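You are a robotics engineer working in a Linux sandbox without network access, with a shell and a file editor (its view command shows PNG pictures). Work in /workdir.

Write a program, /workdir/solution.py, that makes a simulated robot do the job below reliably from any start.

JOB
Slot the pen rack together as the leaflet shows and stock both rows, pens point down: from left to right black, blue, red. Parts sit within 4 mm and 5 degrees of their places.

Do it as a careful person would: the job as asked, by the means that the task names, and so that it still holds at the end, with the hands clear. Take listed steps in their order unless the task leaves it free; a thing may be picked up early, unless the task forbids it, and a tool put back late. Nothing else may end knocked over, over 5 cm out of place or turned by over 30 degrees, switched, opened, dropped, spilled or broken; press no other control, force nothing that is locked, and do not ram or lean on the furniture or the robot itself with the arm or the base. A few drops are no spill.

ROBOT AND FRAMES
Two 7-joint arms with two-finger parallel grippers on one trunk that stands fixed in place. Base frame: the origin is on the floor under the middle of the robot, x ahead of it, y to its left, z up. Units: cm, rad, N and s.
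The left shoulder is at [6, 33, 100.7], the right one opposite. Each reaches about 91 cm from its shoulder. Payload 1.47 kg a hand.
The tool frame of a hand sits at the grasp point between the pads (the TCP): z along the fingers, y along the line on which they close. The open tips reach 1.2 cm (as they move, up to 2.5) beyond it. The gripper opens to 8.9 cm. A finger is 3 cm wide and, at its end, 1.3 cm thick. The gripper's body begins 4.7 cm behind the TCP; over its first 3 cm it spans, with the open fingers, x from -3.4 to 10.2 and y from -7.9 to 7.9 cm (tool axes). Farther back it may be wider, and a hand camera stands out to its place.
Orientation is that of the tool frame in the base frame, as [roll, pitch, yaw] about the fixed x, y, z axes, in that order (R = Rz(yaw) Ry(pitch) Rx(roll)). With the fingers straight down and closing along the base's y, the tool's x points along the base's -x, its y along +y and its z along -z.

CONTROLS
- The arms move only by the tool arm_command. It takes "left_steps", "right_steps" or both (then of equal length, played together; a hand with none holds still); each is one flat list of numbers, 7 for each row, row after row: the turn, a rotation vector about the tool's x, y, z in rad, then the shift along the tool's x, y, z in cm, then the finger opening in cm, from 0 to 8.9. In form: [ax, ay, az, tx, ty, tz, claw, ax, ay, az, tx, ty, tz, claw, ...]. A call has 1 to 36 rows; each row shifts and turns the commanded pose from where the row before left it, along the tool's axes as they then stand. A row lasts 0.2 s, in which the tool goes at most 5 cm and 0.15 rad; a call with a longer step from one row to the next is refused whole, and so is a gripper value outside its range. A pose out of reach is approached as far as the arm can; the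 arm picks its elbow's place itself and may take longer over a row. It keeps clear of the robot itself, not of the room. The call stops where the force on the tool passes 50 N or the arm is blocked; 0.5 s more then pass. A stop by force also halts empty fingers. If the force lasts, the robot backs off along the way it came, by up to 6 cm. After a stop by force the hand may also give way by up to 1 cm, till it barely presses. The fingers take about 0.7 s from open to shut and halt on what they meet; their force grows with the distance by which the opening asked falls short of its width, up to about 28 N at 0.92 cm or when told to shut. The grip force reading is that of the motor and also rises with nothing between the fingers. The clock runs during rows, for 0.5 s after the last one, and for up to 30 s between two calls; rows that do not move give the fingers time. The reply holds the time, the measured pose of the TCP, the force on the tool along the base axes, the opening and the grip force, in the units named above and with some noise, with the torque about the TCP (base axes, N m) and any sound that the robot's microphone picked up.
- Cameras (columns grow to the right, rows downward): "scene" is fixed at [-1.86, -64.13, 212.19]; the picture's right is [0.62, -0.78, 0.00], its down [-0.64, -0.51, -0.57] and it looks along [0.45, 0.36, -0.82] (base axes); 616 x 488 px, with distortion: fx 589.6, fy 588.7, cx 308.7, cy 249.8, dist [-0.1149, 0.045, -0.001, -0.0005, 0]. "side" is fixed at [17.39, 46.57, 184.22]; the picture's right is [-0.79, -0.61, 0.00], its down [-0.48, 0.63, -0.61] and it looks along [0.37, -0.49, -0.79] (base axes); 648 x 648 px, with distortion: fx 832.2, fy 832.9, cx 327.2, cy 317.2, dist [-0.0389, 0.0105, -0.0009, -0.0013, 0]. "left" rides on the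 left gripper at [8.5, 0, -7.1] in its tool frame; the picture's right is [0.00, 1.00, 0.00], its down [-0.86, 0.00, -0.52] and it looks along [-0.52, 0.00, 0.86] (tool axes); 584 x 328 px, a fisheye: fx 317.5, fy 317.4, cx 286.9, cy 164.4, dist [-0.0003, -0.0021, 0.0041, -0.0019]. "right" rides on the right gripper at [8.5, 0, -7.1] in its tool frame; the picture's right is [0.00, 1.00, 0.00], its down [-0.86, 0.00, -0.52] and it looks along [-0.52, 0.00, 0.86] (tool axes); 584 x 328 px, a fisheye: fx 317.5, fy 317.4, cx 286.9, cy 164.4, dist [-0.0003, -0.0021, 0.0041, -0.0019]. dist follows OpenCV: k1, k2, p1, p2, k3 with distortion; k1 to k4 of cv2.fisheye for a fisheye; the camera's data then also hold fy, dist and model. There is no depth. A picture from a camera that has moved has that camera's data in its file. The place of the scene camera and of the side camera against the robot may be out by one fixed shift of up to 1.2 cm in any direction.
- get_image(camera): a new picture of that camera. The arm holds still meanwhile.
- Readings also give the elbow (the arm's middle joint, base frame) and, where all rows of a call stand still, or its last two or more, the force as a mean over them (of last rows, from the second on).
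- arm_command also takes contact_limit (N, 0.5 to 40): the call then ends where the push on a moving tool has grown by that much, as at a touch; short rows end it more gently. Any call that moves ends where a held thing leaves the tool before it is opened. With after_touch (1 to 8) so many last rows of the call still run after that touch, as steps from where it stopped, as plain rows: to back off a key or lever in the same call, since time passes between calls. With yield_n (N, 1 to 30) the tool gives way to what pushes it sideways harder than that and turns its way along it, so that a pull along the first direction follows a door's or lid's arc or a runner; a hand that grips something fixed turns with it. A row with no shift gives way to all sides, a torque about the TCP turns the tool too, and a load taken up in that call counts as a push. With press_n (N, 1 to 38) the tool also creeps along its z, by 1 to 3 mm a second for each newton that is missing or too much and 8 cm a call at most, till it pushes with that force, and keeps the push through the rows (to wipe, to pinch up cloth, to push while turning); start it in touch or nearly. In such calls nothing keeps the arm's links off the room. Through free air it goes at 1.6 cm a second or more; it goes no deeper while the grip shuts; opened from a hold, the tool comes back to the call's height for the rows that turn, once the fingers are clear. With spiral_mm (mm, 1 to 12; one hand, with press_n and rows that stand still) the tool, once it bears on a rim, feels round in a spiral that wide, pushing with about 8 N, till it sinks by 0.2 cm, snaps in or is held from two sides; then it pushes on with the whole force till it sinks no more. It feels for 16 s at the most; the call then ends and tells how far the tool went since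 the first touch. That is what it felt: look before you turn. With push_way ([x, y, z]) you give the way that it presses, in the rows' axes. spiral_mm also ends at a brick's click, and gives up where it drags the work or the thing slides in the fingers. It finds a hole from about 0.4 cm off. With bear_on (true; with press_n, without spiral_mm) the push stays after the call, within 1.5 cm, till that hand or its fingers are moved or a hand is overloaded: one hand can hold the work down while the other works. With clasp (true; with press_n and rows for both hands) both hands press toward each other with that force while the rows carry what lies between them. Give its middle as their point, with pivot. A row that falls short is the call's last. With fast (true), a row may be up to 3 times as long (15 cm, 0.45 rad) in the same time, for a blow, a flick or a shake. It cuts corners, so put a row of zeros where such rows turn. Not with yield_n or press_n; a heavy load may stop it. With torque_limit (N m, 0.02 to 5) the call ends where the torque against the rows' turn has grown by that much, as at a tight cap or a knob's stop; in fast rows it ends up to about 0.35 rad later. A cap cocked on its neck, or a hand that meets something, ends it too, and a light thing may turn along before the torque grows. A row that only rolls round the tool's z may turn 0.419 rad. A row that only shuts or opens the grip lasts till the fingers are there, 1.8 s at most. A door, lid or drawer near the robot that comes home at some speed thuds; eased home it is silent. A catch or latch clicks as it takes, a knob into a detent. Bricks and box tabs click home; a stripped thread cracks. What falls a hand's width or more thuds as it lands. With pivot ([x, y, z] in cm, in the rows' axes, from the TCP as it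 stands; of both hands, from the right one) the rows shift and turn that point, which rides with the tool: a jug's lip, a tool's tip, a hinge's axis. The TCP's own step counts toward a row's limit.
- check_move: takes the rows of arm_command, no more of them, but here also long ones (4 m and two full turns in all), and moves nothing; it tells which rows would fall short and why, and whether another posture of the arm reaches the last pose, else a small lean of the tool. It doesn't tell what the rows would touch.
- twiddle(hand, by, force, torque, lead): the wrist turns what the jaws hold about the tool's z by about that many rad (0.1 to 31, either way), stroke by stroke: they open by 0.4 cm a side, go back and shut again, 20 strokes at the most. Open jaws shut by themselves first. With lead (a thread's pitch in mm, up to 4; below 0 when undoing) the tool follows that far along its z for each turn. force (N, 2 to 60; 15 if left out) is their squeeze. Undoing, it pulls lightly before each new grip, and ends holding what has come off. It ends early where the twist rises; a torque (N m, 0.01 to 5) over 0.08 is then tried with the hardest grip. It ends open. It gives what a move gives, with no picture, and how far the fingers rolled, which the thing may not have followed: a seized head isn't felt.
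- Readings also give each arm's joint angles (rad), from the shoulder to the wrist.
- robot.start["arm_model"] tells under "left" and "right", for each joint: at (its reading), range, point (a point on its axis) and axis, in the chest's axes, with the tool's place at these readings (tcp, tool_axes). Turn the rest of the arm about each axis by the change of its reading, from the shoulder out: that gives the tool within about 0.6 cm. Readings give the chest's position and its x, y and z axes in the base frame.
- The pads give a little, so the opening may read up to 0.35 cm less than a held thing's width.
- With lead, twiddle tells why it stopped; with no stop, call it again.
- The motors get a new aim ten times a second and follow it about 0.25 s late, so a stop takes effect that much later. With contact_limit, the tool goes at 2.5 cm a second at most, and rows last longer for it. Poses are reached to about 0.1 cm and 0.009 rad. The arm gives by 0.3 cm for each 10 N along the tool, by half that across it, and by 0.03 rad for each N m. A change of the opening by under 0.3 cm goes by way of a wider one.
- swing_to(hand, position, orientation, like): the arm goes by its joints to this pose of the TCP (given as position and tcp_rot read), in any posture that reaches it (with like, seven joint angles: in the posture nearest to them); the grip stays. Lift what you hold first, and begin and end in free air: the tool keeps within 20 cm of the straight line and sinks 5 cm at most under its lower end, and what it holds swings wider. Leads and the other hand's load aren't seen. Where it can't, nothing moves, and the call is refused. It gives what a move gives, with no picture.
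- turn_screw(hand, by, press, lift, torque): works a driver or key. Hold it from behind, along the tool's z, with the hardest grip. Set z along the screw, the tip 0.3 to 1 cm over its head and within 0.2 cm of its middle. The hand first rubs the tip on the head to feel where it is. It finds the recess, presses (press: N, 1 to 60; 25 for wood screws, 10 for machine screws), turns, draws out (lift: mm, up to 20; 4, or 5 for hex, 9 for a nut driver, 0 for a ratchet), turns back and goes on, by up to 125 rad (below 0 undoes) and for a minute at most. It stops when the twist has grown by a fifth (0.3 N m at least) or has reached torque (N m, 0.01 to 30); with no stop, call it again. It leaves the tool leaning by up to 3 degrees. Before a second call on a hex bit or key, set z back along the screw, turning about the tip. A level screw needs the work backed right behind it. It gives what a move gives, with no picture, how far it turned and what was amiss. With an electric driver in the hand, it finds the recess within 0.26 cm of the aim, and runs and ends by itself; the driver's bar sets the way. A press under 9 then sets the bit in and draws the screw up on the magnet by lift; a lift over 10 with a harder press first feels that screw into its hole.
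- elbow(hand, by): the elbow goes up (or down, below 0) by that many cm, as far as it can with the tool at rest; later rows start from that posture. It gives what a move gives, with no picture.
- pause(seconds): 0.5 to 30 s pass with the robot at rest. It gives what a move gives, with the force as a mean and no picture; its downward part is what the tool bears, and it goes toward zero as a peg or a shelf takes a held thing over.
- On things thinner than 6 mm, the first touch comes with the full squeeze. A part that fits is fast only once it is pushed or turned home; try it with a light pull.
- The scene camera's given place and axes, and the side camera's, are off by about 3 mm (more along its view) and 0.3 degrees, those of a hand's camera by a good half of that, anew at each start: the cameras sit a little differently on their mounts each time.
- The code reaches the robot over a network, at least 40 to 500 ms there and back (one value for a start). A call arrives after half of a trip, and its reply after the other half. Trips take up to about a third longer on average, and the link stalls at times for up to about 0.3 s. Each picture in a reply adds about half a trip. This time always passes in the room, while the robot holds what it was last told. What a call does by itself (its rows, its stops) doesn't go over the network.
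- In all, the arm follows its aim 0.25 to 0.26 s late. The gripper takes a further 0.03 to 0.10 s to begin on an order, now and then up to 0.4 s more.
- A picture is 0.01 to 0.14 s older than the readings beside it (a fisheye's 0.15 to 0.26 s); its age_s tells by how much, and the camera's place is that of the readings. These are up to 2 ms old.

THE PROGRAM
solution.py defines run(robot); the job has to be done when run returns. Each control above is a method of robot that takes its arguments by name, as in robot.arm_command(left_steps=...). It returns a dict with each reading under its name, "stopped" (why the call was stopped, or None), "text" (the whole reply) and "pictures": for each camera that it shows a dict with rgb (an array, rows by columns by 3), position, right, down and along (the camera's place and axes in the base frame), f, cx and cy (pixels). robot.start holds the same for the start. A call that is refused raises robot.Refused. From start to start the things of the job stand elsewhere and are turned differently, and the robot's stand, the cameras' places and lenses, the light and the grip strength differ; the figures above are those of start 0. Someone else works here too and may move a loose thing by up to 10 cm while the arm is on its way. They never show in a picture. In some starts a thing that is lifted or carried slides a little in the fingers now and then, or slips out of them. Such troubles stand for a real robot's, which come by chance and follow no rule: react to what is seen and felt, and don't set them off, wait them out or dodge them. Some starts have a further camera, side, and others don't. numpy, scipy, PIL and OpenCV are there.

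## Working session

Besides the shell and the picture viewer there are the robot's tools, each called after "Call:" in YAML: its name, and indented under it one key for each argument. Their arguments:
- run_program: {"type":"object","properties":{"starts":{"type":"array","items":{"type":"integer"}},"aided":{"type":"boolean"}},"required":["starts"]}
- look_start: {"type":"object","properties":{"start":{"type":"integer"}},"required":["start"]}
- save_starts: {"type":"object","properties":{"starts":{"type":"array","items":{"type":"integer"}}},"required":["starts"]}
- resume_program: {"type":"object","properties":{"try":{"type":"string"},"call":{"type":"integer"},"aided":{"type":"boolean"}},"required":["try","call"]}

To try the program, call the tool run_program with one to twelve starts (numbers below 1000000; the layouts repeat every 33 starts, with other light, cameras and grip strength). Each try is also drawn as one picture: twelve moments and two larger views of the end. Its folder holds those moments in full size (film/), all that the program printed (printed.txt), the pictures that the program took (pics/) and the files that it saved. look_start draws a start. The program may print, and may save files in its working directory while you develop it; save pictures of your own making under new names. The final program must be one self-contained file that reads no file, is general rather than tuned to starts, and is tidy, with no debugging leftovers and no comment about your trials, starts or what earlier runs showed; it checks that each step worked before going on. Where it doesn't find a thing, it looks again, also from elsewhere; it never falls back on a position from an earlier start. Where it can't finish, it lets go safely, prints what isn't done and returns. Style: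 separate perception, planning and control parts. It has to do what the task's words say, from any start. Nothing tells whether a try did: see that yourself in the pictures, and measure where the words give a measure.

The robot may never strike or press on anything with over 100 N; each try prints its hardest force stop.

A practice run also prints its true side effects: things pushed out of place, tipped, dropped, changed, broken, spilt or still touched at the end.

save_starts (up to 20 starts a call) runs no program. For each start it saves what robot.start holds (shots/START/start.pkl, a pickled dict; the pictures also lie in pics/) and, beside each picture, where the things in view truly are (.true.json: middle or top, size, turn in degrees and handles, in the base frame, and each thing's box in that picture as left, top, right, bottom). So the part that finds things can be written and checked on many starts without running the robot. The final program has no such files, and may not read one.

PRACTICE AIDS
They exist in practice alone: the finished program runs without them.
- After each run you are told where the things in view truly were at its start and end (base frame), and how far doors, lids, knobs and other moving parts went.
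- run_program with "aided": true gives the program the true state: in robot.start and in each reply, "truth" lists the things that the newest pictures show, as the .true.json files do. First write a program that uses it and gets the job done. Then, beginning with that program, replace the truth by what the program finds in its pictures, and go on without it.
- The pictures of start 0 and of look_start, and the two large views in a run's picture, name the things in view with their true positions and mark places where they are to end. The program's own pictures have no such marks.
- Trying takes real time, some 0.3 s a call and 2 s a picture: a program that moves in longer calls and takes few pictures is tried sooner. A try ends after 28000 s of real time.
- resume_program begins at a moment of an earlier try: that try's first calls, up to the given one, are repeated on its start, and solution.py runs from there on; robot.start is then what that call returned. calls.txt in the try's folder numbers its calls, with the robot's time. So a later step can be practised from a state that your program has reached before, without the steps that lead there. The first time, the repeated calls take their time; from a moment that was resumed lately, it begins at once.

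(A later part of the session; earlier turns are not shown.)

```bash
cd /workdir; cat src/38_scene.py
```

```text
# ======================================================================
# Perception: what stands where
# ======================================================================

NAMES = {BASE: "base", HOLDER: "panel holder", PEN_BLOCK: "pen block", LEAFLET: "leaflet",
         SIDE: "side panel", PLATE: "hole plate", HEADER: "header", PEN: "pen"}


def furniture(x=64.0, y=-6.0):
    """The table under a work place, and the room to either side in front of it, where shop furniture may stand."""
    return Boxes.spanning((x - 20, x + 70, y - 90, y + 110, TABLE_Z - 10, TABLE_Z - 0.5),
                          (-10, x - 13, y + 52, y + 120, 0, 101), (-10, x - 20, y - 120, y - 75, 0, 101))


class Thing:
    """A part or a stand: its pose, the stand that carries it and its place there, its seat, and the grasp that holds it.

    A part that is astray may lie or lean in any attitude.
    """

    def __init__(self, shape, frame, carrier=None, place=None, colour=None, astray=False):
        self.shape, self.frame, self.carrier, self.place, self.colour, self.astray = shape, frame, carrier, place, colour, astray
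        self.name, self.seat, self.grasp = NAMES[shape], None, None

    @property
    def kind(self):
        return self.shape, self.colour

    @property
    def boxes(self):
        return self.shape.boxes.placed(self.frame)

    @property
    def middle(self):
        return apply(self.frame, self.shape.middle)

    @property
    def on_table(self):
        """Whether the thing stands or lies level by itself."""
        return self.carrier is None and self.grasp is None and not self.astray

    @property
    def expected(self):
        """The pose that the thing should have by what holds it."""
        if self.on_table:
            return upright(self.frame, self.frame[2, 3] if self.shape is PLATE else TABLE_Z)
        return self.frame if self.carrier is None else self.carrier.frame @ self.place

    @property
    def doubt(self):
        """How far the thing may be from where it is expected, and in which axes."""
        if self.grasp is not None:
            return IN_HAND[self.shape] if self.grasp.regular else LOOSELY_HELD, self.frame @ self.grasp.tool @ self.grasp.pinch
        if self.astray:
            return ASTRAY, self.frame @ shift(*self.shape.middle)
        if self.seat is not None and self.shape is PEN:      # it leans into a corner of its hole
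            return SEATED[PEN], self.expected @ shift(0, 0, 3.0) @ spin(Z, 45)
        return UNMOVED if self.carrier is None else (STORED if self.seat is None else SEATED)[self.shape], self.expected

    def lodge(self, stand, place, seat=None):
        self.carrier, self.place, self.seat, self.astray = stand, place, seat, False
        self.frame = aligned(self.shape, self.frame, self.expected)

    def dislodge(self):
        self.carrier, self.place, self.seat, self.astray = None, None, None, True


class Scene:
    """Everything on the table as last seen, and the parts that have gone from where they were."""

    def __init__(self):
        self.things, self.gone, self.stands, self.furniture = [], [], {}, furniture()
        self.views = []                      # the latest pictures of the whole work place
        self.inland = None                   # plan map of the distance from the table's edge

    @property
    def base(self):
        return self.stands[BASE]

    def add(self, *arguments):
        self.things.append(Thing(*arguments))
        return self.things[-1]

    def strike_off(self, parts):
        self.things, self.gone = [thing for thing in self.things if thing not in parts], self.gone + parts

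    def boxes(self, *without):
        return Boxes.joined(thing.boxes for thing in self.things if thing not in without)

    def obstacles(self, *without):
        """What an arm must keep clear of. A pen that leans in the rack gives way as far as upright."""
        return Boxes.joined([self.furniture] + [thing.shape.boxes.placed(thing.expected if thing.seat and thing.shape is PEN else thing.frame)
                                                for thing in self.things if thing not in without])

    def leaning(self, *without):
        """The pens in the rack as they really lean."""
        return Boxes.joined(part.boxes for part in self.carried_by(self.base) if part.shape is PEN and part not in without)

    def risk_at(self, points):
        """How bad it would be to drop a thing from these points."""
        return 4 + np.maximum(points[:, 2] - TABLE_Z, 0) + 2 * np.maximum(12 - look_up(self.inland, points), 0)

    def loose(self, shape=None, colour=None):
        """The parts of a kind, or of all kinds, that are not in the rack."""
        return [thing for thing in self.things if thing.seat is None and (thing.kind == (shape, colour) if shape else thing.shape in SPINS)]

    def missing(self, shape, colour=None):
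        """How many parts of a kind are not accounted for."""
        return sum(seat.kind == (shape, colour) for seat in SEATS) - sum(thing.kind == (shape, colour) for thing in self.things)

    def carried_by(self, stand):
        return [thing for thing in self.things if thing.carrier is stand]

    def group(self, stand):
        """A stand with what it carries; pens in the rack have too much play to tell where that is."""
        back, things = inverse(stand.frame), [stand] + self.carried_by(stand)
        riders = [thing for thing in things if thing.seat and thing.shape is PEN]
        return Group([(thing.shape, back @ thing.frame) for thing in things if thing not in riders],
                     Boxes.joined(rider.boxes for rider in riders).placed(back))

    def home(self, seat):
        return self.base.frame @ seat.frame

    def part_in(self, seat):
        return next((thing for thing in self.things if thing.seat is seat), None)

    def open_seats(self):
        """The empty seats of the first step that is not done."""
        empty = ([seat for seat in step if self.part_in(seat) is None] for step in STEPS)
        return next((seats for seats in empty if seats), [])

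    def bears(self, part):
        """Whether another part in the rack rests on this one."""
        return any(part.seat in other.seat.guides for other in self.carried_by(self.base))

    @property
    def top_plate(self):
        return next(filter(None, map(self.part_in, reversed(STEPS[1]))), None)

    def shear_at(self, frame):
        """How far the side panels lean to the left, in rad, under the top plate at a pose."""
        return (inverse(self.base.frame) @ frame)[1, 3] / self.top_plate.seat.sway[1]

    @property
    def shear(self):
        return 0.0 if self.top_plate is None else self.shear_at(self.top_plate.frame)

    @property
    def crooked(self):
        """Whether the rack leans so far that its header is out of place."""
        return self.part_in(STEPS[2][0]) is not None and abs(self.shear) * FORK_FLOOR > 0.33

    def swayed(self, part, shear):
        """The pose that a part should have in the rack as that leans."""
        return self.home(part.seat) @ as_frame(shear * part.seat.sway) @ inverse(part.seat.frame) @ part.place

    def mouths(self, seat):
        """Where the openings for a part's ends now are."""
        points = apply(moved(seat.frame, seat.entry * Z), seat.ends)
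        return np.array([apply(self.part_in(guide).frame @ inverse(guide.frame) if guide else self.base.frame, point)
                         for guide, point in zip(seat.guides, points)])

    def vacancies(self, shape, colour):
        """Free places for a kind of part, each as a stand, the place in it, and the seat if it is one."""
        places = [(self.base, seat.frame, seat) for seat in SEATS if seat.kind == (shape, colour)]
        places += [(self.stands[PEN_BLOCK], hole, None) for hole in BLOCK_HOLES if shape is PEN]
        places += [(self.stands[HOLDER], slot @ spin(Z, yaw), None) for slot in HOLDER_SLOTS for yaw in SLOT_TURNS.get(shape, ())]
        return [(stand, place, seat) for stand, place, seat in places
                if all(gap_between(place, part.place)[0] > 1.0 for part in self.carried_by(stand))]

    def bare_places(self):
        """Poses at which a plate could lie on the bare table."""
        bare, grid = plan_maps(self.views, "table", TABLE_Z, self.boxes())[1] > 0.3, plan_grid(TABLE_Z + SHEET / 2)
        points = np.array(list(itertools.product(np.arange(-4, 4.1, 1.0), np.arange(-11, 11.1, 1.0), [0])))
        places = np.array([shift(*at) @ spin(Z, yaw) for at in grid[::5, ::5].reshape(-1, 3) for yaw in range(-80, 81, 20)])
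        cells = cells_of(points @ places[:, :3, :3].transpose(0, 2, 1) + places[:, None, :3, 3])[..., :2]
        inside = ((cells >= 0) & (cells < bare.shape)).all((1, 2))
        places = places[inside][bare[cells[inside, :, 0], cells[inside, :, 1]].all(1)]
        return places[self.boxes().gaps(places, PLATE.boxes.halves[0]) > 2.0]

    # -------------------------------------------------- finding things

    def survey(self, views):
        """Bring the stands up to date from pictures from above; if no part is held, strike off the loose ones that don't show."""
        held = any(thing.grasp for thing in self.things)
        self.strike_off([thing for thing in self.things if thing.astray and not held])
        self.follow_shear(views)
        for shape, room in ((BASE, Boxes()), (HOLDER, HOLDER_ROOM), (PEN_BLOCK, BLOCK_ROOM)):
            if shape not in self.stands:
                self.find_stand(shape, room, views)
            elif self.measure(self.stands[shape], views) is False:
                self.follow_stand(self.stands[shape], views)
        if not held:
            self.strike_off([part for part in self.loose() if self.measure(part, views) is False])
            self.map_table(views)

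    def find_stand(self, shape, room, views):
        fit = find_stand(shape, shape, room, views, self.boxes())
        if fit is not None and not self.stands:           # the first find also shows how the cameras sit
            fit = Fit(shape, *fit_mounts([shape], [fit.frame], views, STANDING, [Boxes()]), views, STANDING, reaches=(2,))
        note('stand', NAMES[shape], fit and (rpy(fit.frame), fit.hits, fit.count, round(fit.support, 2)))
        if fit is None or fit.support < SEEN:
            raise Trouble(f"the {NAMES[shape]} is not to be seen")
        if not self.stands:
            self.furniture = furniture(*fit.frame[:2, 3])
        self.stands[shape] = self.add(shape, fit.frame)

    def follow_stand(self, stand, views):
        """Find a stand that seems to have been moved. It may only be covered, so it stays if it shows nowhere else."""
        fit = find_stand(stand.shape, self.group(stand), Boxes(), views, self.boxes(stand, *self.carried_by(stand)))
        note('follow', stand.name, fit and (rpy(fit.frame), fit.hits, fit.count, round(fit.support, 2)))
        if fit is not None and fit.support > SEEN:
            self.relocate(stand, fit.frame)

    def map_table(self, views):
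        """Find the leaflet, and the table top in front of it."""
        leaflet = next((thing for thing in self.things if thing.shape is LEAFLET), None)
        frame = find_leaflet(views, self.boxes(leaflet))
        if frame is None and leaflet is None:
            raise Trouble("the leaflet is not to be seen")
        leaflet = leaflet or self.add(LEAFLET, frame)
        leaflet.frame = leaflet.frame if frame is None else frame
        covered = Boxes.spanning((-0.5, 60, -23, 23, -1, 1)).placed(leaflet.frame).holds(plan_grid(TABLE_Z).reshape(-1, 3))
        table = table_map(views, self.boxes())
        self.views, self.inland = views, CELL * distance_transform_edt(table) * ~covered.reshape(table.shape)

    def find_plates(self, views):
        for fit in find_plates(views, self.boxes()) if self.missing(PLATE) else ():
            note('plate', rpy(fit.frame), fit.hits, fit.count, round(fit.support, 2))
            if fit.support > CLEARLY_SEEN and self.missing(PLATE):
                self.add(PLATE, fit.frame)

    def take_stock(self, stand, views):
        """Find anew what stands in the panel holder or in the pen block."""
        self.things = [thing for thing in self.things if thing.carrier is not stand]
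        (self.find_panels if stand.shape is HOLDER else self.find_pens)(stand, views)

    def find_panels(self, holder, views):
        for shape, place, fit in sorted(find_panels(holder.frame, views, self.boxes()), key=lambda entry: -entry[2].evidence):
            note('slot', NAMES[shape], rpy(fit.frame), fit.hits, fit.count, round(fit.support, 2))
            if fit.support > SEEN and self.missing(shape):
                facing = spin(Z, 180 * (shape is HEADER and print_faces_front(fit.frame, views, self.boxes()) < 0))
                self.add(shape, fit.frame @ facing, holder, place @ facing)

    def find_pens(self, block, views):
        pens = [self.add(PEN, block.frame @ hole, block, hole) for hole in BLOCK_HOLES]
        for pen in pens:
            fit = search_fit(PEN, pen.frame, views, STORED[PEN], self.boxes(pen), enough=0.5)
            pen.frame, pen.colour = fit.frame, pen_colour(fit.frame, views, self.boxes(pen))
            note('pen', pen.colour, rpy(fit.frame), fit.hits, fit.count, round(fit.support, 2))
            if pen.colour is None and fit.support < SEEN:
                self.things.remove(pen)

    def last_known(self, shape, colour):
        """Where a missing part was last known to be; one that has never been seen is taken to belong over the base."""
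        return next((thing.frame for thing in reversed(self.gone) if thing.kind == (shape, colour)), moved(self.base.frame, 10 * Z))

    def seek(self, shape, colour, views, suspects):
        """The likeliest pose of a missing part, as a stray that is not entered yet, and its support."""
        hints = [stand.frame @ place for stand, place, _ in self.vacancies(shape, colour)] + [part.frame for part in suspects]
        fit = find_stray(shape, colour, views, self.things, self.inland > 0, self.last_known(shape, colour), hints)
        note('seek', NAMES[shape], colour, len(views), fit and (rpy(fit.frame), fit.hits, fit.count, round(fit.support, 2)))
        return (None, 0.0) if fit is None else (Thing(shape, fit.frame, colour=colour, astray=True), fit.support)

    def enter(self, part, views):
        """Add a part that has been found; it is astray unless it sits in a stand or is a plate that lies level."""
        part.frame = facing_up(part, views, self.boxes())
        for stand, place, seat in self.vacancies(*part.kind):
            if sits(part.shape, part.frame, stand.frame @ place, 6 if seat else 10):
                part.lodge(stand, place, seat)
        for level in (upright(part.frame, TABLE_Z + height + SHEET / 2) for height in (0.0, REST_HEIGHT) if part.shape is PLATE):
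            if (gap_between(part.frame, level) < (0.15, 1.2)).all():
                part.frame, part.astray = level, False
        self.things.append(part)
        note('FOUND', part.name, part.colour, rpy(part.frame), 'astray', part.astray, part.carrier and part.carrier.name, part.seat and part.seat.name)

    # -------------------------------------------------- measuring known things

    def relocate(self, thing, frame):
        """Give a thing a new pose; what it carries goes along."""
        change = frame @ inverse(thing.frame)
        for other in [thing] + self.carried_by(thing):
            other.frame = squared(change @ other.frame)

    def measure(self, thing, views, slack=0.0):
        """Bring the pose of a thing up to date; returns whether it shows there, or None if the views cannot tell."""
        fit = self.fit_standing(thing, views) if thing.on_table else self.fit_part(thing, views, slack)
        note('measure', thing.name, rpy(fit.frame), 'd', tw(inverse(thing.frame) @ fit.frame), fit.hits, fit.count, round(fit.support, 2), 'last', fit.latest.sum(), len(fit.latest))
        if fit.support >= (CLEARLY_SEEN if thing.on_table and thing.shape is PLATE else SEEN):
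            self.relocate(thing, fit.frame)
            return True
        telling = fit.count > (20 if thing.shape is PEN else 50) and (thing.seat is None or fit.support < HARDLY_SEEN)
        return False if telling else None

    def calibrate(self, views):
        """Find how the cameras sit on their mounts, from the white things on the table."""
        things, errors = [self.base] + self.loose(PLATE), {view.camera: view.camera.error for view in views}
        frames = fit_mounts([thing.shape for thing in things], [thing.expected for thing in things], views, STANDING,
                            [self.boxes(thing) for thing in things])
        support = Fit(BASE, frames[0], views, UNMOVED, self.boxes(self.base), reaches=(2,)).support
        note('calib', rpy(frames[0]), round(support, 2), *[tw(camera.error) for camera in errors])
        if support < CLEARLY_SEEN:
            for camera, error in errors.items():
                camera.error = error
            raise Trouble("the base is not where it was")
        for thing, frame in zip(things, frames):
            self.relocate(thing, frame)

    def confirm(self, thing, views, needed=True):
        """Measure a thing; if it is not there, that is trouble."""
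        if self.measure(thing, views) not in (True, needed or None):
            raise Trouble(f"the {thing.name} is not where it was")

    def confirm_loose(self, part, views):
        """Make sure of a part that is to be taken, and of the stand that it is in."""
        if part.carrier is not None:
            self.confirm(part.carrier, views, needed=False)
        self.confirm(part, views)
        colour = part.colour and pen_colour(part.frame, views, self.boxes(part))
        if colour not in (part.colour, None):
            part.colour = colour
            raise Trouble(f"the pen is {colour} after all")

    def follow_shear(self, views):
        """If the top plate has jumped to one side, either the base has slid or the side panels have tipped with all that they carry."""
        plate, base = self.top_plate, self.base
        if plate is None:
            return
        fit = best_of(Fit(PLATE, plate.expected, views, SEATED[PLATE], self.boxes(plate), start=shear * plate.seat.sway)
                      for shear in (0.0, TIPPED, -TIPPED))
        shear, jump = self.shear_at(fit.frame), (inverse(base.frame) @ (fit.frame - plate.frame))[1, 3]
        if fit.support > SEEN and abs(jump) > 0.22:
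            stayed, slid = (Fit(BASE, base.frame @ shift(0, far), views, UNMOVED / 2, self.boxes(base), reaches=(2,)) for far in (0, jump))
            note('JUMP', round(jump, 2), round(shear, 3), stayed.hits, stayed.count, slid.hits, slid.count)
            if slid.evidence > stayed.evidence:
                return self.relocate(base, slid.frame)
            for part in self.carried_by(base):
                part.frame = self.swayed(part, shear)

    def measure_rack(self, views):
        """The base, and then the parts in it whose lean may have changed; returns False if the base does not show."""
        self.follow_shear(views)
        if self.measure(self.base, views) is False:
            return False
        for part in filter(None, map(self.part_in, STEPS[1] + STEPS[0])):
            self.measure(part, views)
        return True

    def is_home(self, part, views):
        """Whether a part sits in its seat, for all that the views tell."""
        home = self.measure(part, views, UNSEATED) is not False and sits(part.shape, part.frame, self.home(part.seat))
        note('HOME', part.seat.name, home, *misfit(part.shape, part.frame, self.home(part.seat)))
        return home

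    def fit_standing(self, thing, views):
        """A thing on the table is first sought together with what it carries."""
        group, others = self.group(thing), self.boxes(thing, *self.carried_by(thing))
        whole = Fit(group, thing.expected, views, UNMOVED, others)
        if whole.support < (0.8 if thing.shape is PLATE else 0.6):
            wider = search_fit(group, thing.expected, views, STANDING, others)
            whole = wider if wider.evidence > whole.evidence + 12 + 0.04 * whole.count else whole
        if len(group.members) > 1:
            carried = Boxes.joined(part.boxes for part in self.carried_by(thing)).placed(whole.frame @ inverse(thing.frame))
            alone = Fit(thing.shape, upright(whole.frame), views, UNMOVED / 2, Boxes.joined([others, carried]), reaches=(3, 2))
            whole.frame = alone.frame if alone.support > 0.6 and alone.count > 60 else whole.frame
        return whole

    def fit_part(self, part, views, slack):
        """A part in a hand, in a stand or astray."""
        guess, (spread, axes) = part.expected, part.doubt
        if part.seat is not None and self.top_plate not in (None, part):
            guess, spread = self.swayed(part, self.shear), spread * (LINKED if part.shape is SIDE else 1)
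        first = np.clip(as_twist(inverse(axes) @ part.frame @ inverse(guess) @ axes), -2 * spread, 2 * spread)
        others, enough = self.boxes(part), 0.55 if part.shape is PEN else 0.75
        fit = search_fit(part.shape, guess, views, spread + slack, others, axes, enough, first)
        return fit if part.grasp is None or fit.support > enough else fit_slid(fit, part.shape, guess, views, spread, others, axes)
```

```bash
cd /workdir; cat src/46_grasp.py src/47_order.py
```

```text
# ======================================================================
# Planning: grasps
# ======================================================================

PAD = np.array(list(itertools.product(np.arange(-1.4, 1.5, 0.2), [0], np.arange(-0.6, 2.3, 0.2))))      # points between the pads
BRUSH = 0.4                                  # how far the hand's boxes, which are on the large side, may overlap a thing
RISE = {SIDE: 3.5, HEADER: 3.0, PLATE: 2.5, PEN: 6.0}        # the stroke that frees a part from its stand


class Grasp:
    """A tool pose in a thing's axes, the opening on the way in, the width held, and how awkward it is.

    The pinch is the frame, in the tool's axes, about which the thing could swivel between the pads; its z runs down the thing.
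    A regular grasp comes from the thing's top and can take it to its seat. A makeshift one comes
    from the direction given as its approach, and goes deeper than its pose where there is room.
    """

    def __init__(self, tool, opening, width, cost, pinch=(0, 0, 1.2), approach=None, deeper=0.0):
        self.tool, self.opening, self.width, self.cost, self.deeper = tool, opening, width, cost, deeper
        self.regular, self.approach = approach is None, Z if approach is None else approach
        self.pinch = shift(*pinch) @ spin(Y, heading(-tool[2, 2::-2]))

    def stroke(self, length):
        """Tool poses from the grasp back along its approach."""
        return np.array([moved(self.tool, far * self.approach) for far in np.linspace(0, length, 2 + int(length / 2.5))])

    def clears(self, shape):
        """Whether the open hand keeps off the thing itself."""
        hand = Boxes.joined([finger_boxes(self.opening), PALM.grown(0.35)]).placed(moved(self.tool, -self.deeper * self.approach))
        return shape.boxes.gaps(hand.frames, hand.halves).min() > 0.1


def panel_grasps(shape, spots, azimuths, tilts, opening):
    """Pinches of an upright panel from above; broad, deep ones over its middle are best."""
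    grasps = []
    for spot, azimuth, tilt in itertools.product(spots, azimuths, tilts):
        tool = hand_pose(spot, azimuth, tilt)
        touching = PAD[shape.boxes.holds(apply(tool, PAD))]
        if len(touching) > 40:
            pinch, higher = touching.mean(0), shape.boxes.holds(apply(tool, PAD) + SLIDE * Z)
            breadth, lever = np.linalg.norm(touching - pinch, axis=1).mean(), np.linalg.norm((apply(tool, pinch) - shape.middle)[:2])
            grasps.append(Grasp(tool, opening, SHEET, abs(tilt) / 80 + lever / 7 + 0.5 * (1 - len(touching) / len(PAD))
                                + max(0, 1.1 - breadth) + 0.6 * max(0, 0.6 - higher.mean()), pinch))
    return [grasp for grasp in grasps if grasp.clears(shape)]


def plate_grasps():
    """Pinches of a level plate with the lower corners of the fingertips, from hole to hole or from a hole to an end."""
    near, far, end = COLUMN_Y[0] - HOLE / 2, COLUMN_Y[0] + HOLE / 2, PLATE_LENGTH / 2
    spans = [(-near, near, 0.0), (HOLE / 2, near, 0.3), (far, end, 0.6), (HOLE / 2, end, 0.5)]
    grasps = []
    for (low, high, cost), side, azimuth, tilt in itertools.product(spans, (1, -1), (0, 180), np.arange(17.5, 58, 2.5)):
        width, sine, cosine = high - low, math.sin(math.radians(tilt)), math.cos(math.radians(tilt))
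        chord = min(HOLE - 0.16, 0.45 / (sine * cosine))             # of the corner, where it enters the hole
        corner = (shift(0, side * (low + high) / 2, SHEET / 2 - chord * sine * cosine) @ spin(Z, azimuth)
                  @ shift(chord * (sine * sine - 0.5), 0, 0) @ hand_pose((0, 0, 0), 0, tilt))
        tip = fingertip(width)
        grasps.append(Grasp(corner @ shift(1.5, 0, -tip), width + HOLE - FINGER, width, cost + abs(tilt - 32) / 50, (-1.3, 0, tip - 0.2)))
    return grasps


def rim_grasps(shape, plane):
    """Shallow pinches of a flat part from all round its rim; the y axis of the plane stands on its faces."""
    grasps, depths = [], np.arange(-14, 0, 0.2)
    for angle, aside in itertools.product(range(0, 360, 15), np.arange(-9, 9.1, 1.5)):
        lane = shift(*shape.middle) @ plane @ spin(Y, angle) @ shift(aside)
        touching = shape.boxes.holds(apply(lane, (PAD + depths[:, None, None] * Z).reshape(-1, 3))).reshape(len(depths), -1)
        for first in np.flatnonzero(touching.sum(1) > 55)[:1]:
            tool, pinch = lane @ shift(0, 0, depths[first]), PAD[touching[first]].mean(0)
            cost = 0.2 + np.linalg.norm(apply(tool, pinch) - shape.middle) / 25
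            grasps += [Grasp(tool @ spin(Z, roll), 1.7, SHEET, cost, apply(spin(Z, roll), pinch), -lane[:3, 2], 1.2) for roll in (0, 180)]
    return grasps


def edge_grasps(spots, bite):
    """Pinches across a lying thing with the very fingertips.

    Each spot is a frame on the face that lies up, with the jaws closing along its y, and the width and the cost there.
    """
    grasps = []
    for (spot, width, cost), azimuth, tilt, play in itertools.product(spots, (0, 180), (0, 15, -15, 30, -30, 45, -45, 55), (1.4, 0.7)):
        corner = np.array([-1.5 * np.sign(tilt), 0, fingertip(width)])
        tool = spot @ hand_pose((0, 0, -bite), azimuth, tilt) @ shift(*-corner)
        grasps.append(Grasp(tool, width + play, width, cost + abs(tilt) / 90 + (1.4 - play) / 3, corner - 0.2 * Z, spot[:3, 2], 0.9))
    return grasps


GRASPS = {
    SIDE: panel_grasps(SIDE, [(x, 0, z) for x in (0.4, 1.2, 2.2, 3.2, 4.2) for z in (8.3, 8.8, 9.3, 10.3, 11.0, 11.6, 12.4)],
                       (0, 180), range(-35, 36, 5), 2.4),
    HEADER: panel_grasps(HEADER, [(0, y, z) for y in np.arange(-4.5, 4.6, 1.5) for z in (9.4, 10.3, 11.3, 12.4)],
                         (90, -90), range(-45, 46, 5), 6.0),
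    PLATE: plate_grasps(),
    PEN: [Grasp(hand_pose((0, 0, z), 0, tilt) @ shift(0, 0, -1.3), 2.1, 1.1, abs(tilt - 10) / 100 + (z - 9.4) / 4)
          for z in (9.4, 10.3, 11.2, 12.2) for tilt in range(-40, 51, 5)],
}


@functools.cache
def makeshift_grasps(shape):
    """Grasps for a part that lies or leans where it fell."""
    if shape is PEN:
        spots = [(shift(0.5, 0, z) @ spin(Y, 90), 1.1, abs(z - 5) / 8) for z in (2.8, 4.0, 5.2, 6.5, 8.0, 9.5, 11.0, 12.3)]
        grasps = edge_grasps(spots, 0.7)
    elif shape is PLATE:
        spots = [(shift(0, y, SHEET / 2) @ spin(Z, 90), PLATE_WIDTH, 0.3 - abs(y) / 25) for y in np.arange(-7.2, 7.3, 1.8)]
        grasps = edge_grasps(spots, 0.3) + rim_grasps(shape, spin(X, 90))
    elif shape is SIDE:
        low, post = SHOULDER_Z[0], SIDE_LENGTH / 2 - RISER_X
        spans = [(ROW_X[0], (low + TAB_HEIGHT) / 2, 0, low + TAB_HEIGHT, 0.0), (-6.45, low / 2, 0, low, 0.3),
                 (RISER_X + post / 2, 11.6, 90, post, 0.4)]
        spots = [(shift(x, 0, z) @ spin(X, face) @ shift(0, 0, SHEET / 2) @ spin(Z, azimuth), width, cost)
                 for x, z, azimuth, width, cost in spans for face in (90, -90)]
        grasps = edge_grasps(spots, 0.3) + rim_grasps(shape, np.eye(4))
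    else:
        grasps = rim_grasps(shape, spin(Z, 90))
    return [grasp for grasp in grasps if grasp.clears(shape)]


def ways_to_take(part):
    """Turns of a part as it is gripped, each with its cost: a plate looks the same on both faces and a pen all round,
    though a fallen one is best pinched level, and the closing fingers stand the header up in its slot or lean it over."""
    if part.shape is HEADER and part.carrier is not None:
        straight = pose(part.frame[:3, :3].T @ upright(part.frame)[:3, :3])
        return [(straight @ spin(Y, lean), abs(lean) / 8) for lean in (0, -2, -4, 2, 4)]
    if part.shape is PLATE:
        return [(spin(Y, angle), 0.0) for angle in (0, 180)]
    turns = [spin(Z, angle) for angle in SPINS[part.shape]]
    return [(turn, 6 * abs((part.frame @ turn)[2, 1]) * (part.astray and part.shape is PEN)) for turn in turns]


def with_spins(shape, frames):
    return np.array([frame @ spin(Z, angle) for frame in frames for angle in SPINS[shape]])


def rate_strokes(hand, grasps, frames, length, obstacles, lift=None):
    """How well each grasp suits each of the frames, all along its approach and after a lift: grasps by frames.

    As a last resort the hand may brush against things, but the fingertips must stay above the table.
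    """
    ratings = np.zeros((len(grasps), len(frames)))
    for opening in {grasp.opening for grasp in grasps}:
        chosen = [index for index, grasp in enumerate(grasps) if grasp.opening == opening]
        tools = np.array([frames[:, None] @ grasps[index].stroke(length) for index in chosen])
        if lift is not None:
            tools = np.concatenate([tools, shift(*lift / 2) @ tools[:, :, :1], shift(*lift) @ tools[:, :, :1]], 2)
        room, posture = Body(hand.shoulder, opening).assess(tools, obstacles)
        upward = tools.reshape(-1, 4, 4)[:, 2]
        tips = upward @ (0, 0, fingertip(opening), 1) - abs(upward) @ (1.5, opening / 2 + FINGER, 0, 0)
        merit = np.minimum(room, 1.2) + posture.ease + np.where(room < 0.05, 4 * room - 2.5, 0)
        ratings[chosen] = np.where((room > -BRUSH) & (tips > TABLE_Z - 0.2), merit, -np.inf).reshape(tools.shape[:3]).min(2)
        for failure in hand.failures:
            ratings[chosen] -= np.maximum(1 - np.linalg.norm((tools[:, :, 0] - failure) * [2, 2, 2, 0.4], axis=(2, 3)) / 2, 0)
    return ratings


def way_out(part, obstacles):
    """The shift by which a fallen part comes free most easily."""
    ways = np.vstack([Z, part.frame[:3, :3].T, -part.frame[:3, :3].T, unit(RANDOM.normal(size=(60, 3)) + Z)])
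    ways, boxes = ways[ways[:, 2] > 0], part.boxes
    frames = np.array([[shift(*far * way) @ boxes.frames for far in (0.5, 1, 2, 3, 4.5)] for way in ways])
    return 4.5 * ways[(np.minimum(obstacles.gaps(frames, boxes.halves).min(2), 0.3).mean(1) + 0.3 * ways[:, 2]).argmax()]


class Transfer:
    """A hand that is to take a part, its grasp, the index of the way to take it, how good all that is, and the lift if it is not plain."""

    def __init__(self, hand, part, grasp, way, rating, lift=None):
        self.hand, self.part, self.grasp, self.way, self.rating, self.lift = hand, part, grasp, way, rating, lift

    @property
    def frame(self):
        """The part's pose as it is gripped, by where it is now known to be."""
        return self.part.frame @ ways_to_take(self.part)[self.way][0]

    @property
    def tool(self):
        return self.frame @ self.grasp.tool

    @property
    def approach(self):
        return self.frame[:3, :3] @ self.grasp.approach


def plan_transfer(hand, part, goals, drop, obstacles):
    """How a hand best takes a part with a regular grasp to one of some goals, which lie at the foot of upright strokes."""
    grasps, (turns, costs), goals = GRASPS[part.shape], zip(*ways_to_take(part)), with_spins(part.shape, goals)
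    taking = (rate_strokes(hand, grasps, part.frame @ turns, RISE[part.shape], obstacles) - costs) / 2 - [[grasp.cost] for grasp in grasps]
    chosen = np.argsort(-taking.max(1))[:max(1, min(np.isfinite(taking).any(1).sum(), 5000 // len(goals)))]
    placing = rate_strokes(hand, [grasps[index] for index in chosen], goals, drop, obstacles) / 2
    ratings = (taking[chosen, :, None] + placing[:, None] - angles_between(part.frame @ turns, goals) / 600).max(2)
    best, way = np.unravel_index(ratings.argmax(), ratings.shape)
    return Transfer(hand, part, grasps[chosen[best]], way, ratings.max())


def plan_rescue(hand, part, obstacles):
    """How a hand best gets hold of a fallen part in any way at all, for the other hand to take it over."""
    grasps, (turns, costs) = makeshift_grasps(part.shape) + GRASPS[part.shape], zip(*ways_to_take(part))
    lift = way_out(part, obstacles) if part.astray else RISE[part.shape] * part.frame[:3, 2]
    ratings = (rate_strokes(hand, grasps, part.frame @ turns, RISE[part.shape], obstacles, lift=lift) - costs) / 2 - [[grasp.cost] for grasp in grasps]
    best, way = np.unravel_index(ratings.argmax(), ratings.shape)
    return Transfer(hand, part, grasps[best], way, ratings.max() - 0.7, lift)


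def best_goal(hand, goals, costs, drop, obstacles):
    """Of some poses for the part that a hand holds, the one that it reaches best, or None."""
    part, goals = hand.load, with_spins(hand.load.shape, goals)
    held = Grasp(inverse(hand.load_in_tool), part.grasp.opening, part.grasp.width, 0.0)
    ratings = (rate_strokes(hand, [held], goals, drop, obstacles)[0] - np.repeat(costs, len(SPINS[part.shape]))
               - angles_between(part.frame[None], goals)[0] / 300)
    return goals[ratings.argmax()] if ratings.max() > -np.inf else None


def second_grasps(giver, goals, drop, obstacles):
    """Transfers, best first, by which the other hand could take a part out of the giver's hand as far as both hands go."""
    part, taker, rise = giver.load, giver.other, RISE[giver.load.shape]
    turns, regular, makeshift = np.array([turn for turn, _ in ways_to_take(part)]), GRASPS[part.shape], makeshift_grasps(part.shape)
    fingers = Body(giver.shoulder, part.grasp.opening).hand.placed(inverse(giver.load_in_tool))
    holding = Boxes.joined(fingers.placed(shift(*far * part.grasp.approach)) for far in (0, rise / 2, rise))
    placing = rate_strokes(taker, regular, with_spins(part.shape, goals[:12]), drop, obstacles).max(1) / 2
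    transfers = []
    for grasp, use in zip(regular + makeshift, np.concatenate([np.maximum(placing, -1.2), np.full(len(makeshift), -1.0)])):
        hand = Body(taker.shoulder, grasp.opening).hand
        rooms = holding.gaps((turns[:, None] @ grasp.stroke(rise))[:, :, None] @ hand.frames, hand.halves).min((1, 2))
        transfers += [Transfer(taker, part, grasp, way, use - grasp.cost + min(room, 2.5) / 3) for way, room in enumerate(rooms) if room > 0.8]
    return sorted(transfers, key=lambda transfer: -transfer.rating)


def plan_handover(giver, goals, drop, obstacles, risk):
    """The pose at which a hand best holds its part out, and the transfer by which the other one takes it there."""
    part, taker, rise, size = giver.load, giver.other, RISE[giver.load.shape], 6000
    rotations = Rotation.from_quat(RANDOM.normal(size=(size, 4))).as_matrix()
    centres = RANDOM.uniform((54, -22, 82), (80, 26, 104), (size, 3))
    frames = frames_from(rotations[..., 0], rotations[..., 2], centres) @ shift(*-part.shape.middle)
    tools = frames[:, None] @ Grasp(inverse(giver.load_in_tool), 0, 0, 0, approach=part.grasp.approach).stroke(rise)
    room, posture = giver.body().assess(tools, obstacles, 1.5)
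    merits = np.where(room > 2.5, posture.ease - 0.1 * abs(posture.twist), -np.inf).reshape(tools.shape[:2]).min(1)
    merits -= risk(centres) / 20 + angles_between(giver.aim[None], tools[:, 0])[0] / 300
    frames, tools, merits = (values[np.isfinite(merits)] for values in (frames, tools, merits))
    options = []
    for transfer in second_grasps(giver, goals, drop, obstacles)[:300:5] if len(frames) else ():
        strokes = (frames @ ways_to_take(part)[transfer.way][0])[:, None] @ transfer.grasp.stroke(rise)
        room, posture = Body(taker.shoulder, transfer.grasp.opening).assess(strokes, obstacles, 1.5)
        totals = merits + np.where(room > 2.0, posture.ease - 0.1 * abs(posture.twist), -np.inf).reshape(strokes.shape[:2]).min(1)
        options += [(transfer.rating + totals[index] / 2, tools[index, 0], strokes[index], transfer) for index in np.argsort(-totals)[:8]]
    for merit, tool, stroke, transfer in sorted(options, key=lambda option: -option[0]):
        arm = Body(giver.shoulder, giver.gap).boxes(tool, giver.shoulder + Z)
        if merit > -np.inf and Body(taker.shoulder, transfer.grasp.opening).assess(stroke, arm)[0].min() > 0.8:
            return tool, transfer
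    raise Blocked(f"the hands cannot pass the {part.name} between them")


def plan_rest(hand, places, obstacles):
    """The tool pose at which a hand's load lies as low as it can on one of some places of the table."""
    load, rotations = hand.load.shape, Rotation.from_quat(RANDOM.normal(size=(3000, 4))).as_matrix()
    frames = np.array([pose(rotation) @ shift(*-load.middle) for rotation in rotations])
    heights = np.array([-load.boxes.placed(frame).lowest for frame in frames])
    frames[:, :3, 3] += RANDOM.choice(places, len(frames))[:, :3, 3] * [1, 1, 0] + np.outer(TABLE_Z + heights, Z)
    tools = frames @ inverse(hand.load_in_tool)
    return tools[np.where(hand.body().assess(tools, obstacles)[0] > 0.03, heights, np.inf).argmin()]


def plan_nudge(hands, home, side, obstacles):
    """The hand that best sets its shut fingers against one edge of the header at home, and its pose there."""
    edge = (0, side * (HEADER_LENGTH / 2 + FINGER), HEADER_HEIGHT - 1.2)
    nudges = [Grasp(hand_pose(edge, azimuth, tilt) @ shift(0, 0, -1.5), 0.0, 0.0, 0.0, approach=side * Y)
              for azimuth in (0, 180) for tilt in range(-40, 41, 5)]
    ratings = np.array([rate_strokes(hand, nudges, home[None], RISE[HEADER], obstacles)[:, 0] for hand in hands])
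    hand, best = np.unravel_index(ratings.argmax(), ratings.shape)
    return hands[hand], home @ nudges[best].tool


def line_up(home, ends, targets, lead):
    """The pose nearest to home that points a part's ends at the targets, with the leading end right on its own."""
    swing = np.cross(unit(home[:3, :3] @ (ends[0] - ends[-1])), unit(targets[0] - targets[-1]))
    frame = pose(turn(swing)) @ home
    return moved(frame, targets[lead] - apply(frame, ends[lead]))


# ======================================================================
# Planning: what to take next
# ======================================================================

HANDY = 0.4                                  # the least rating of a transfer that can be relied on


class Planner:
    """Decides which part is taken next, by which hand, and where it goes."""

    def __init__(self, scene, hands):
        self.scene, self.hands = scene, hands

    def best_transfer(self, parts, goals, drop, extra=Boxes(), without=()):
        return max((plan_transfer(hand, part, goals, drop, Boxes.joined([extra, self.scene.obstacles(part, *without)]))
                    for part in parts for hand in self.hands), key=lambda transfer: transfer.rating)

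    def regular_transfer(self, parts, goals, drop):
        """The best transfer, clear of leaning pens if that can be had."""
        best = self.best_transfer(parts, goals, drop, self.scene.leaning(*parts))
        return self.best_transfer(parts, goals, drop) if best.rating < -1 else best

    def any_transfer(self, parts, goals, drop):
        """The best transfer, or where that is poor a better way for the hands to get hold of one of the parts."""
        best = self.regular_transfer(parts, goals, drop)
        rescues = [plan_rescue(hand, part, self.scene.obstacles(part)) for part in parts for hand in self.hands
                   if best.rating < (0 if part.astray else -1)]
        return max([best] + rescues, key=lambda transfer: transfer.rating)

    def goal_for(self, hand, goals, costs, drop):
        """The goal that suits the part in a hand best, clear of leaning pens if that can be had, or None."""
        options = (best_goal(hand, goals, costs, drop, Boxes.joined([extra, self.scene.obstacles(hand.load)]))
                   for extra in (self.scene.leaning(), Boxes()))
        return next((goal for goal in options if goal is not None), None)

    def standing_sides(self):
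        """The room that the side panels will take, with their play."""
        return Boxes.joined(SIDE.boxes.placed(self.scene.home(seat)) for seat in STEPS[0]).grown(0.2)

    def handy_places(self, plate, least=-np.inf):
        """Places on the bare table from which a plate can go to either seat once the side panels stand, and their costs."""
        places, grasps = self.scene.bare_places(), GRASPS[PLATE]
        later, ratings = Boxes.joined([self.standing_sides(), self.scene.obstacles(plate)]), np.full(len(places), -np.inf)
        for hand in self.hands if len(places) else ():
            placing = np.min([rate_strokes(hand, grasps, with_spins(PLATE, [self.scene.home(seat)]), seat.hover, later).max(1)
                              for seat in STEPS[1]], 0) / 2 - [grasp.cost for grasp in grasps]
            easy = np.argsort(-placing)[:12:3]
            taking = rate_strokes(hand, [grasps[index] for index in easy], with_spins(PLATE, places), RISE[PLATE], later)
            ratings = np.maximum(ratings, (taking / 2 + placing[easy, None]).reshape(len(easy), -1, 2).max((0, 2)))
        costs = sum(np.linalg.norm(places[:, :3, 3] - thing.middle, axis=1) for thing in (self.scene.base, plate)) / 70 - ratings
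        bar = max(least, min(HANDY + 0.15, ratings.max(initial=-np.inf) - 0.1))
        best = [index for index in np.argsort(costs) if ratings[index] > bar][:250]
        return places[best], costs[best]

    def destination(self, part, seat):
        """The goals for a part that is meant for a seat or else for the table, their costs, and the height to come down from."""
        if seat is not None:
            return [self.scene.home(seat)], [0.0], seat.hover
        places, costs = self.handy_places(part)
        if not len(places):
            raise Trouble(f"there is no room on the table for the {part.name}")
        return places, costs, RISE[PLATE]

    def plate_to_stage(self):
        """A transfer to a handier place for a plate that lies astray or that the side panels would put out of reach, or None."""
        for plate in sorted(self.scene.loose(PLATE), key=lambda plate: (not plate.astray, -plate.frame[0, 3])):
            rating = -np.inf if plate.astray else min(
                self.best_transfer([plate], [self.scene.home(seat)], seat.hover, self.standing_sides(), self.scene.loose(SIDE)).rating
                for seat in STEPS[1])
            note('later', rpy(plate.frame), round(rating, 2))
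            places = self.handy_places(plate, max(rating, HANDY) + 0.15 if rating > -np.inf else rating)[0] if rating < HANDY else ()
            if len(places):
                transfer = (self.any_transfer if plate.astray else self.best_transfer)([plate], places, RISE[PLATE])
                if transfer.rating > rating:
                    return transfer
        return None

    def next_transfer(self):
        """The transfer to make and the seat that it is for: plates that must make way, then strays, then for the hardest seat."""
        seats, options = self.scene.open_seats(), []
        staging = self.plate_to_stage() if seats == STEPS[0] else None
        if staging is not None:
            return staging, None
        for seat in seats:
            parts = self.scene.loose(*seat.kind)
            transfers = [self.any_transfer(some, [self.scene.home(seat)], seat.hover)
                         for some in ([part for part in parts if part.astray is astray] for astray in (True, False)) if some]
            transfers = [transfer for transfer in transfers if transfer.rating > -np.inf]
            if transfers:
                options.append(((not transfers[0].part.astray, transfers[-1].rating), transfers[0], seat))
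        if not options:
            raise Trouble(f"no part for the {seats[0].name} is to be seen within reach")
        return min(options, key=lambda option: option[0])[1:]
```

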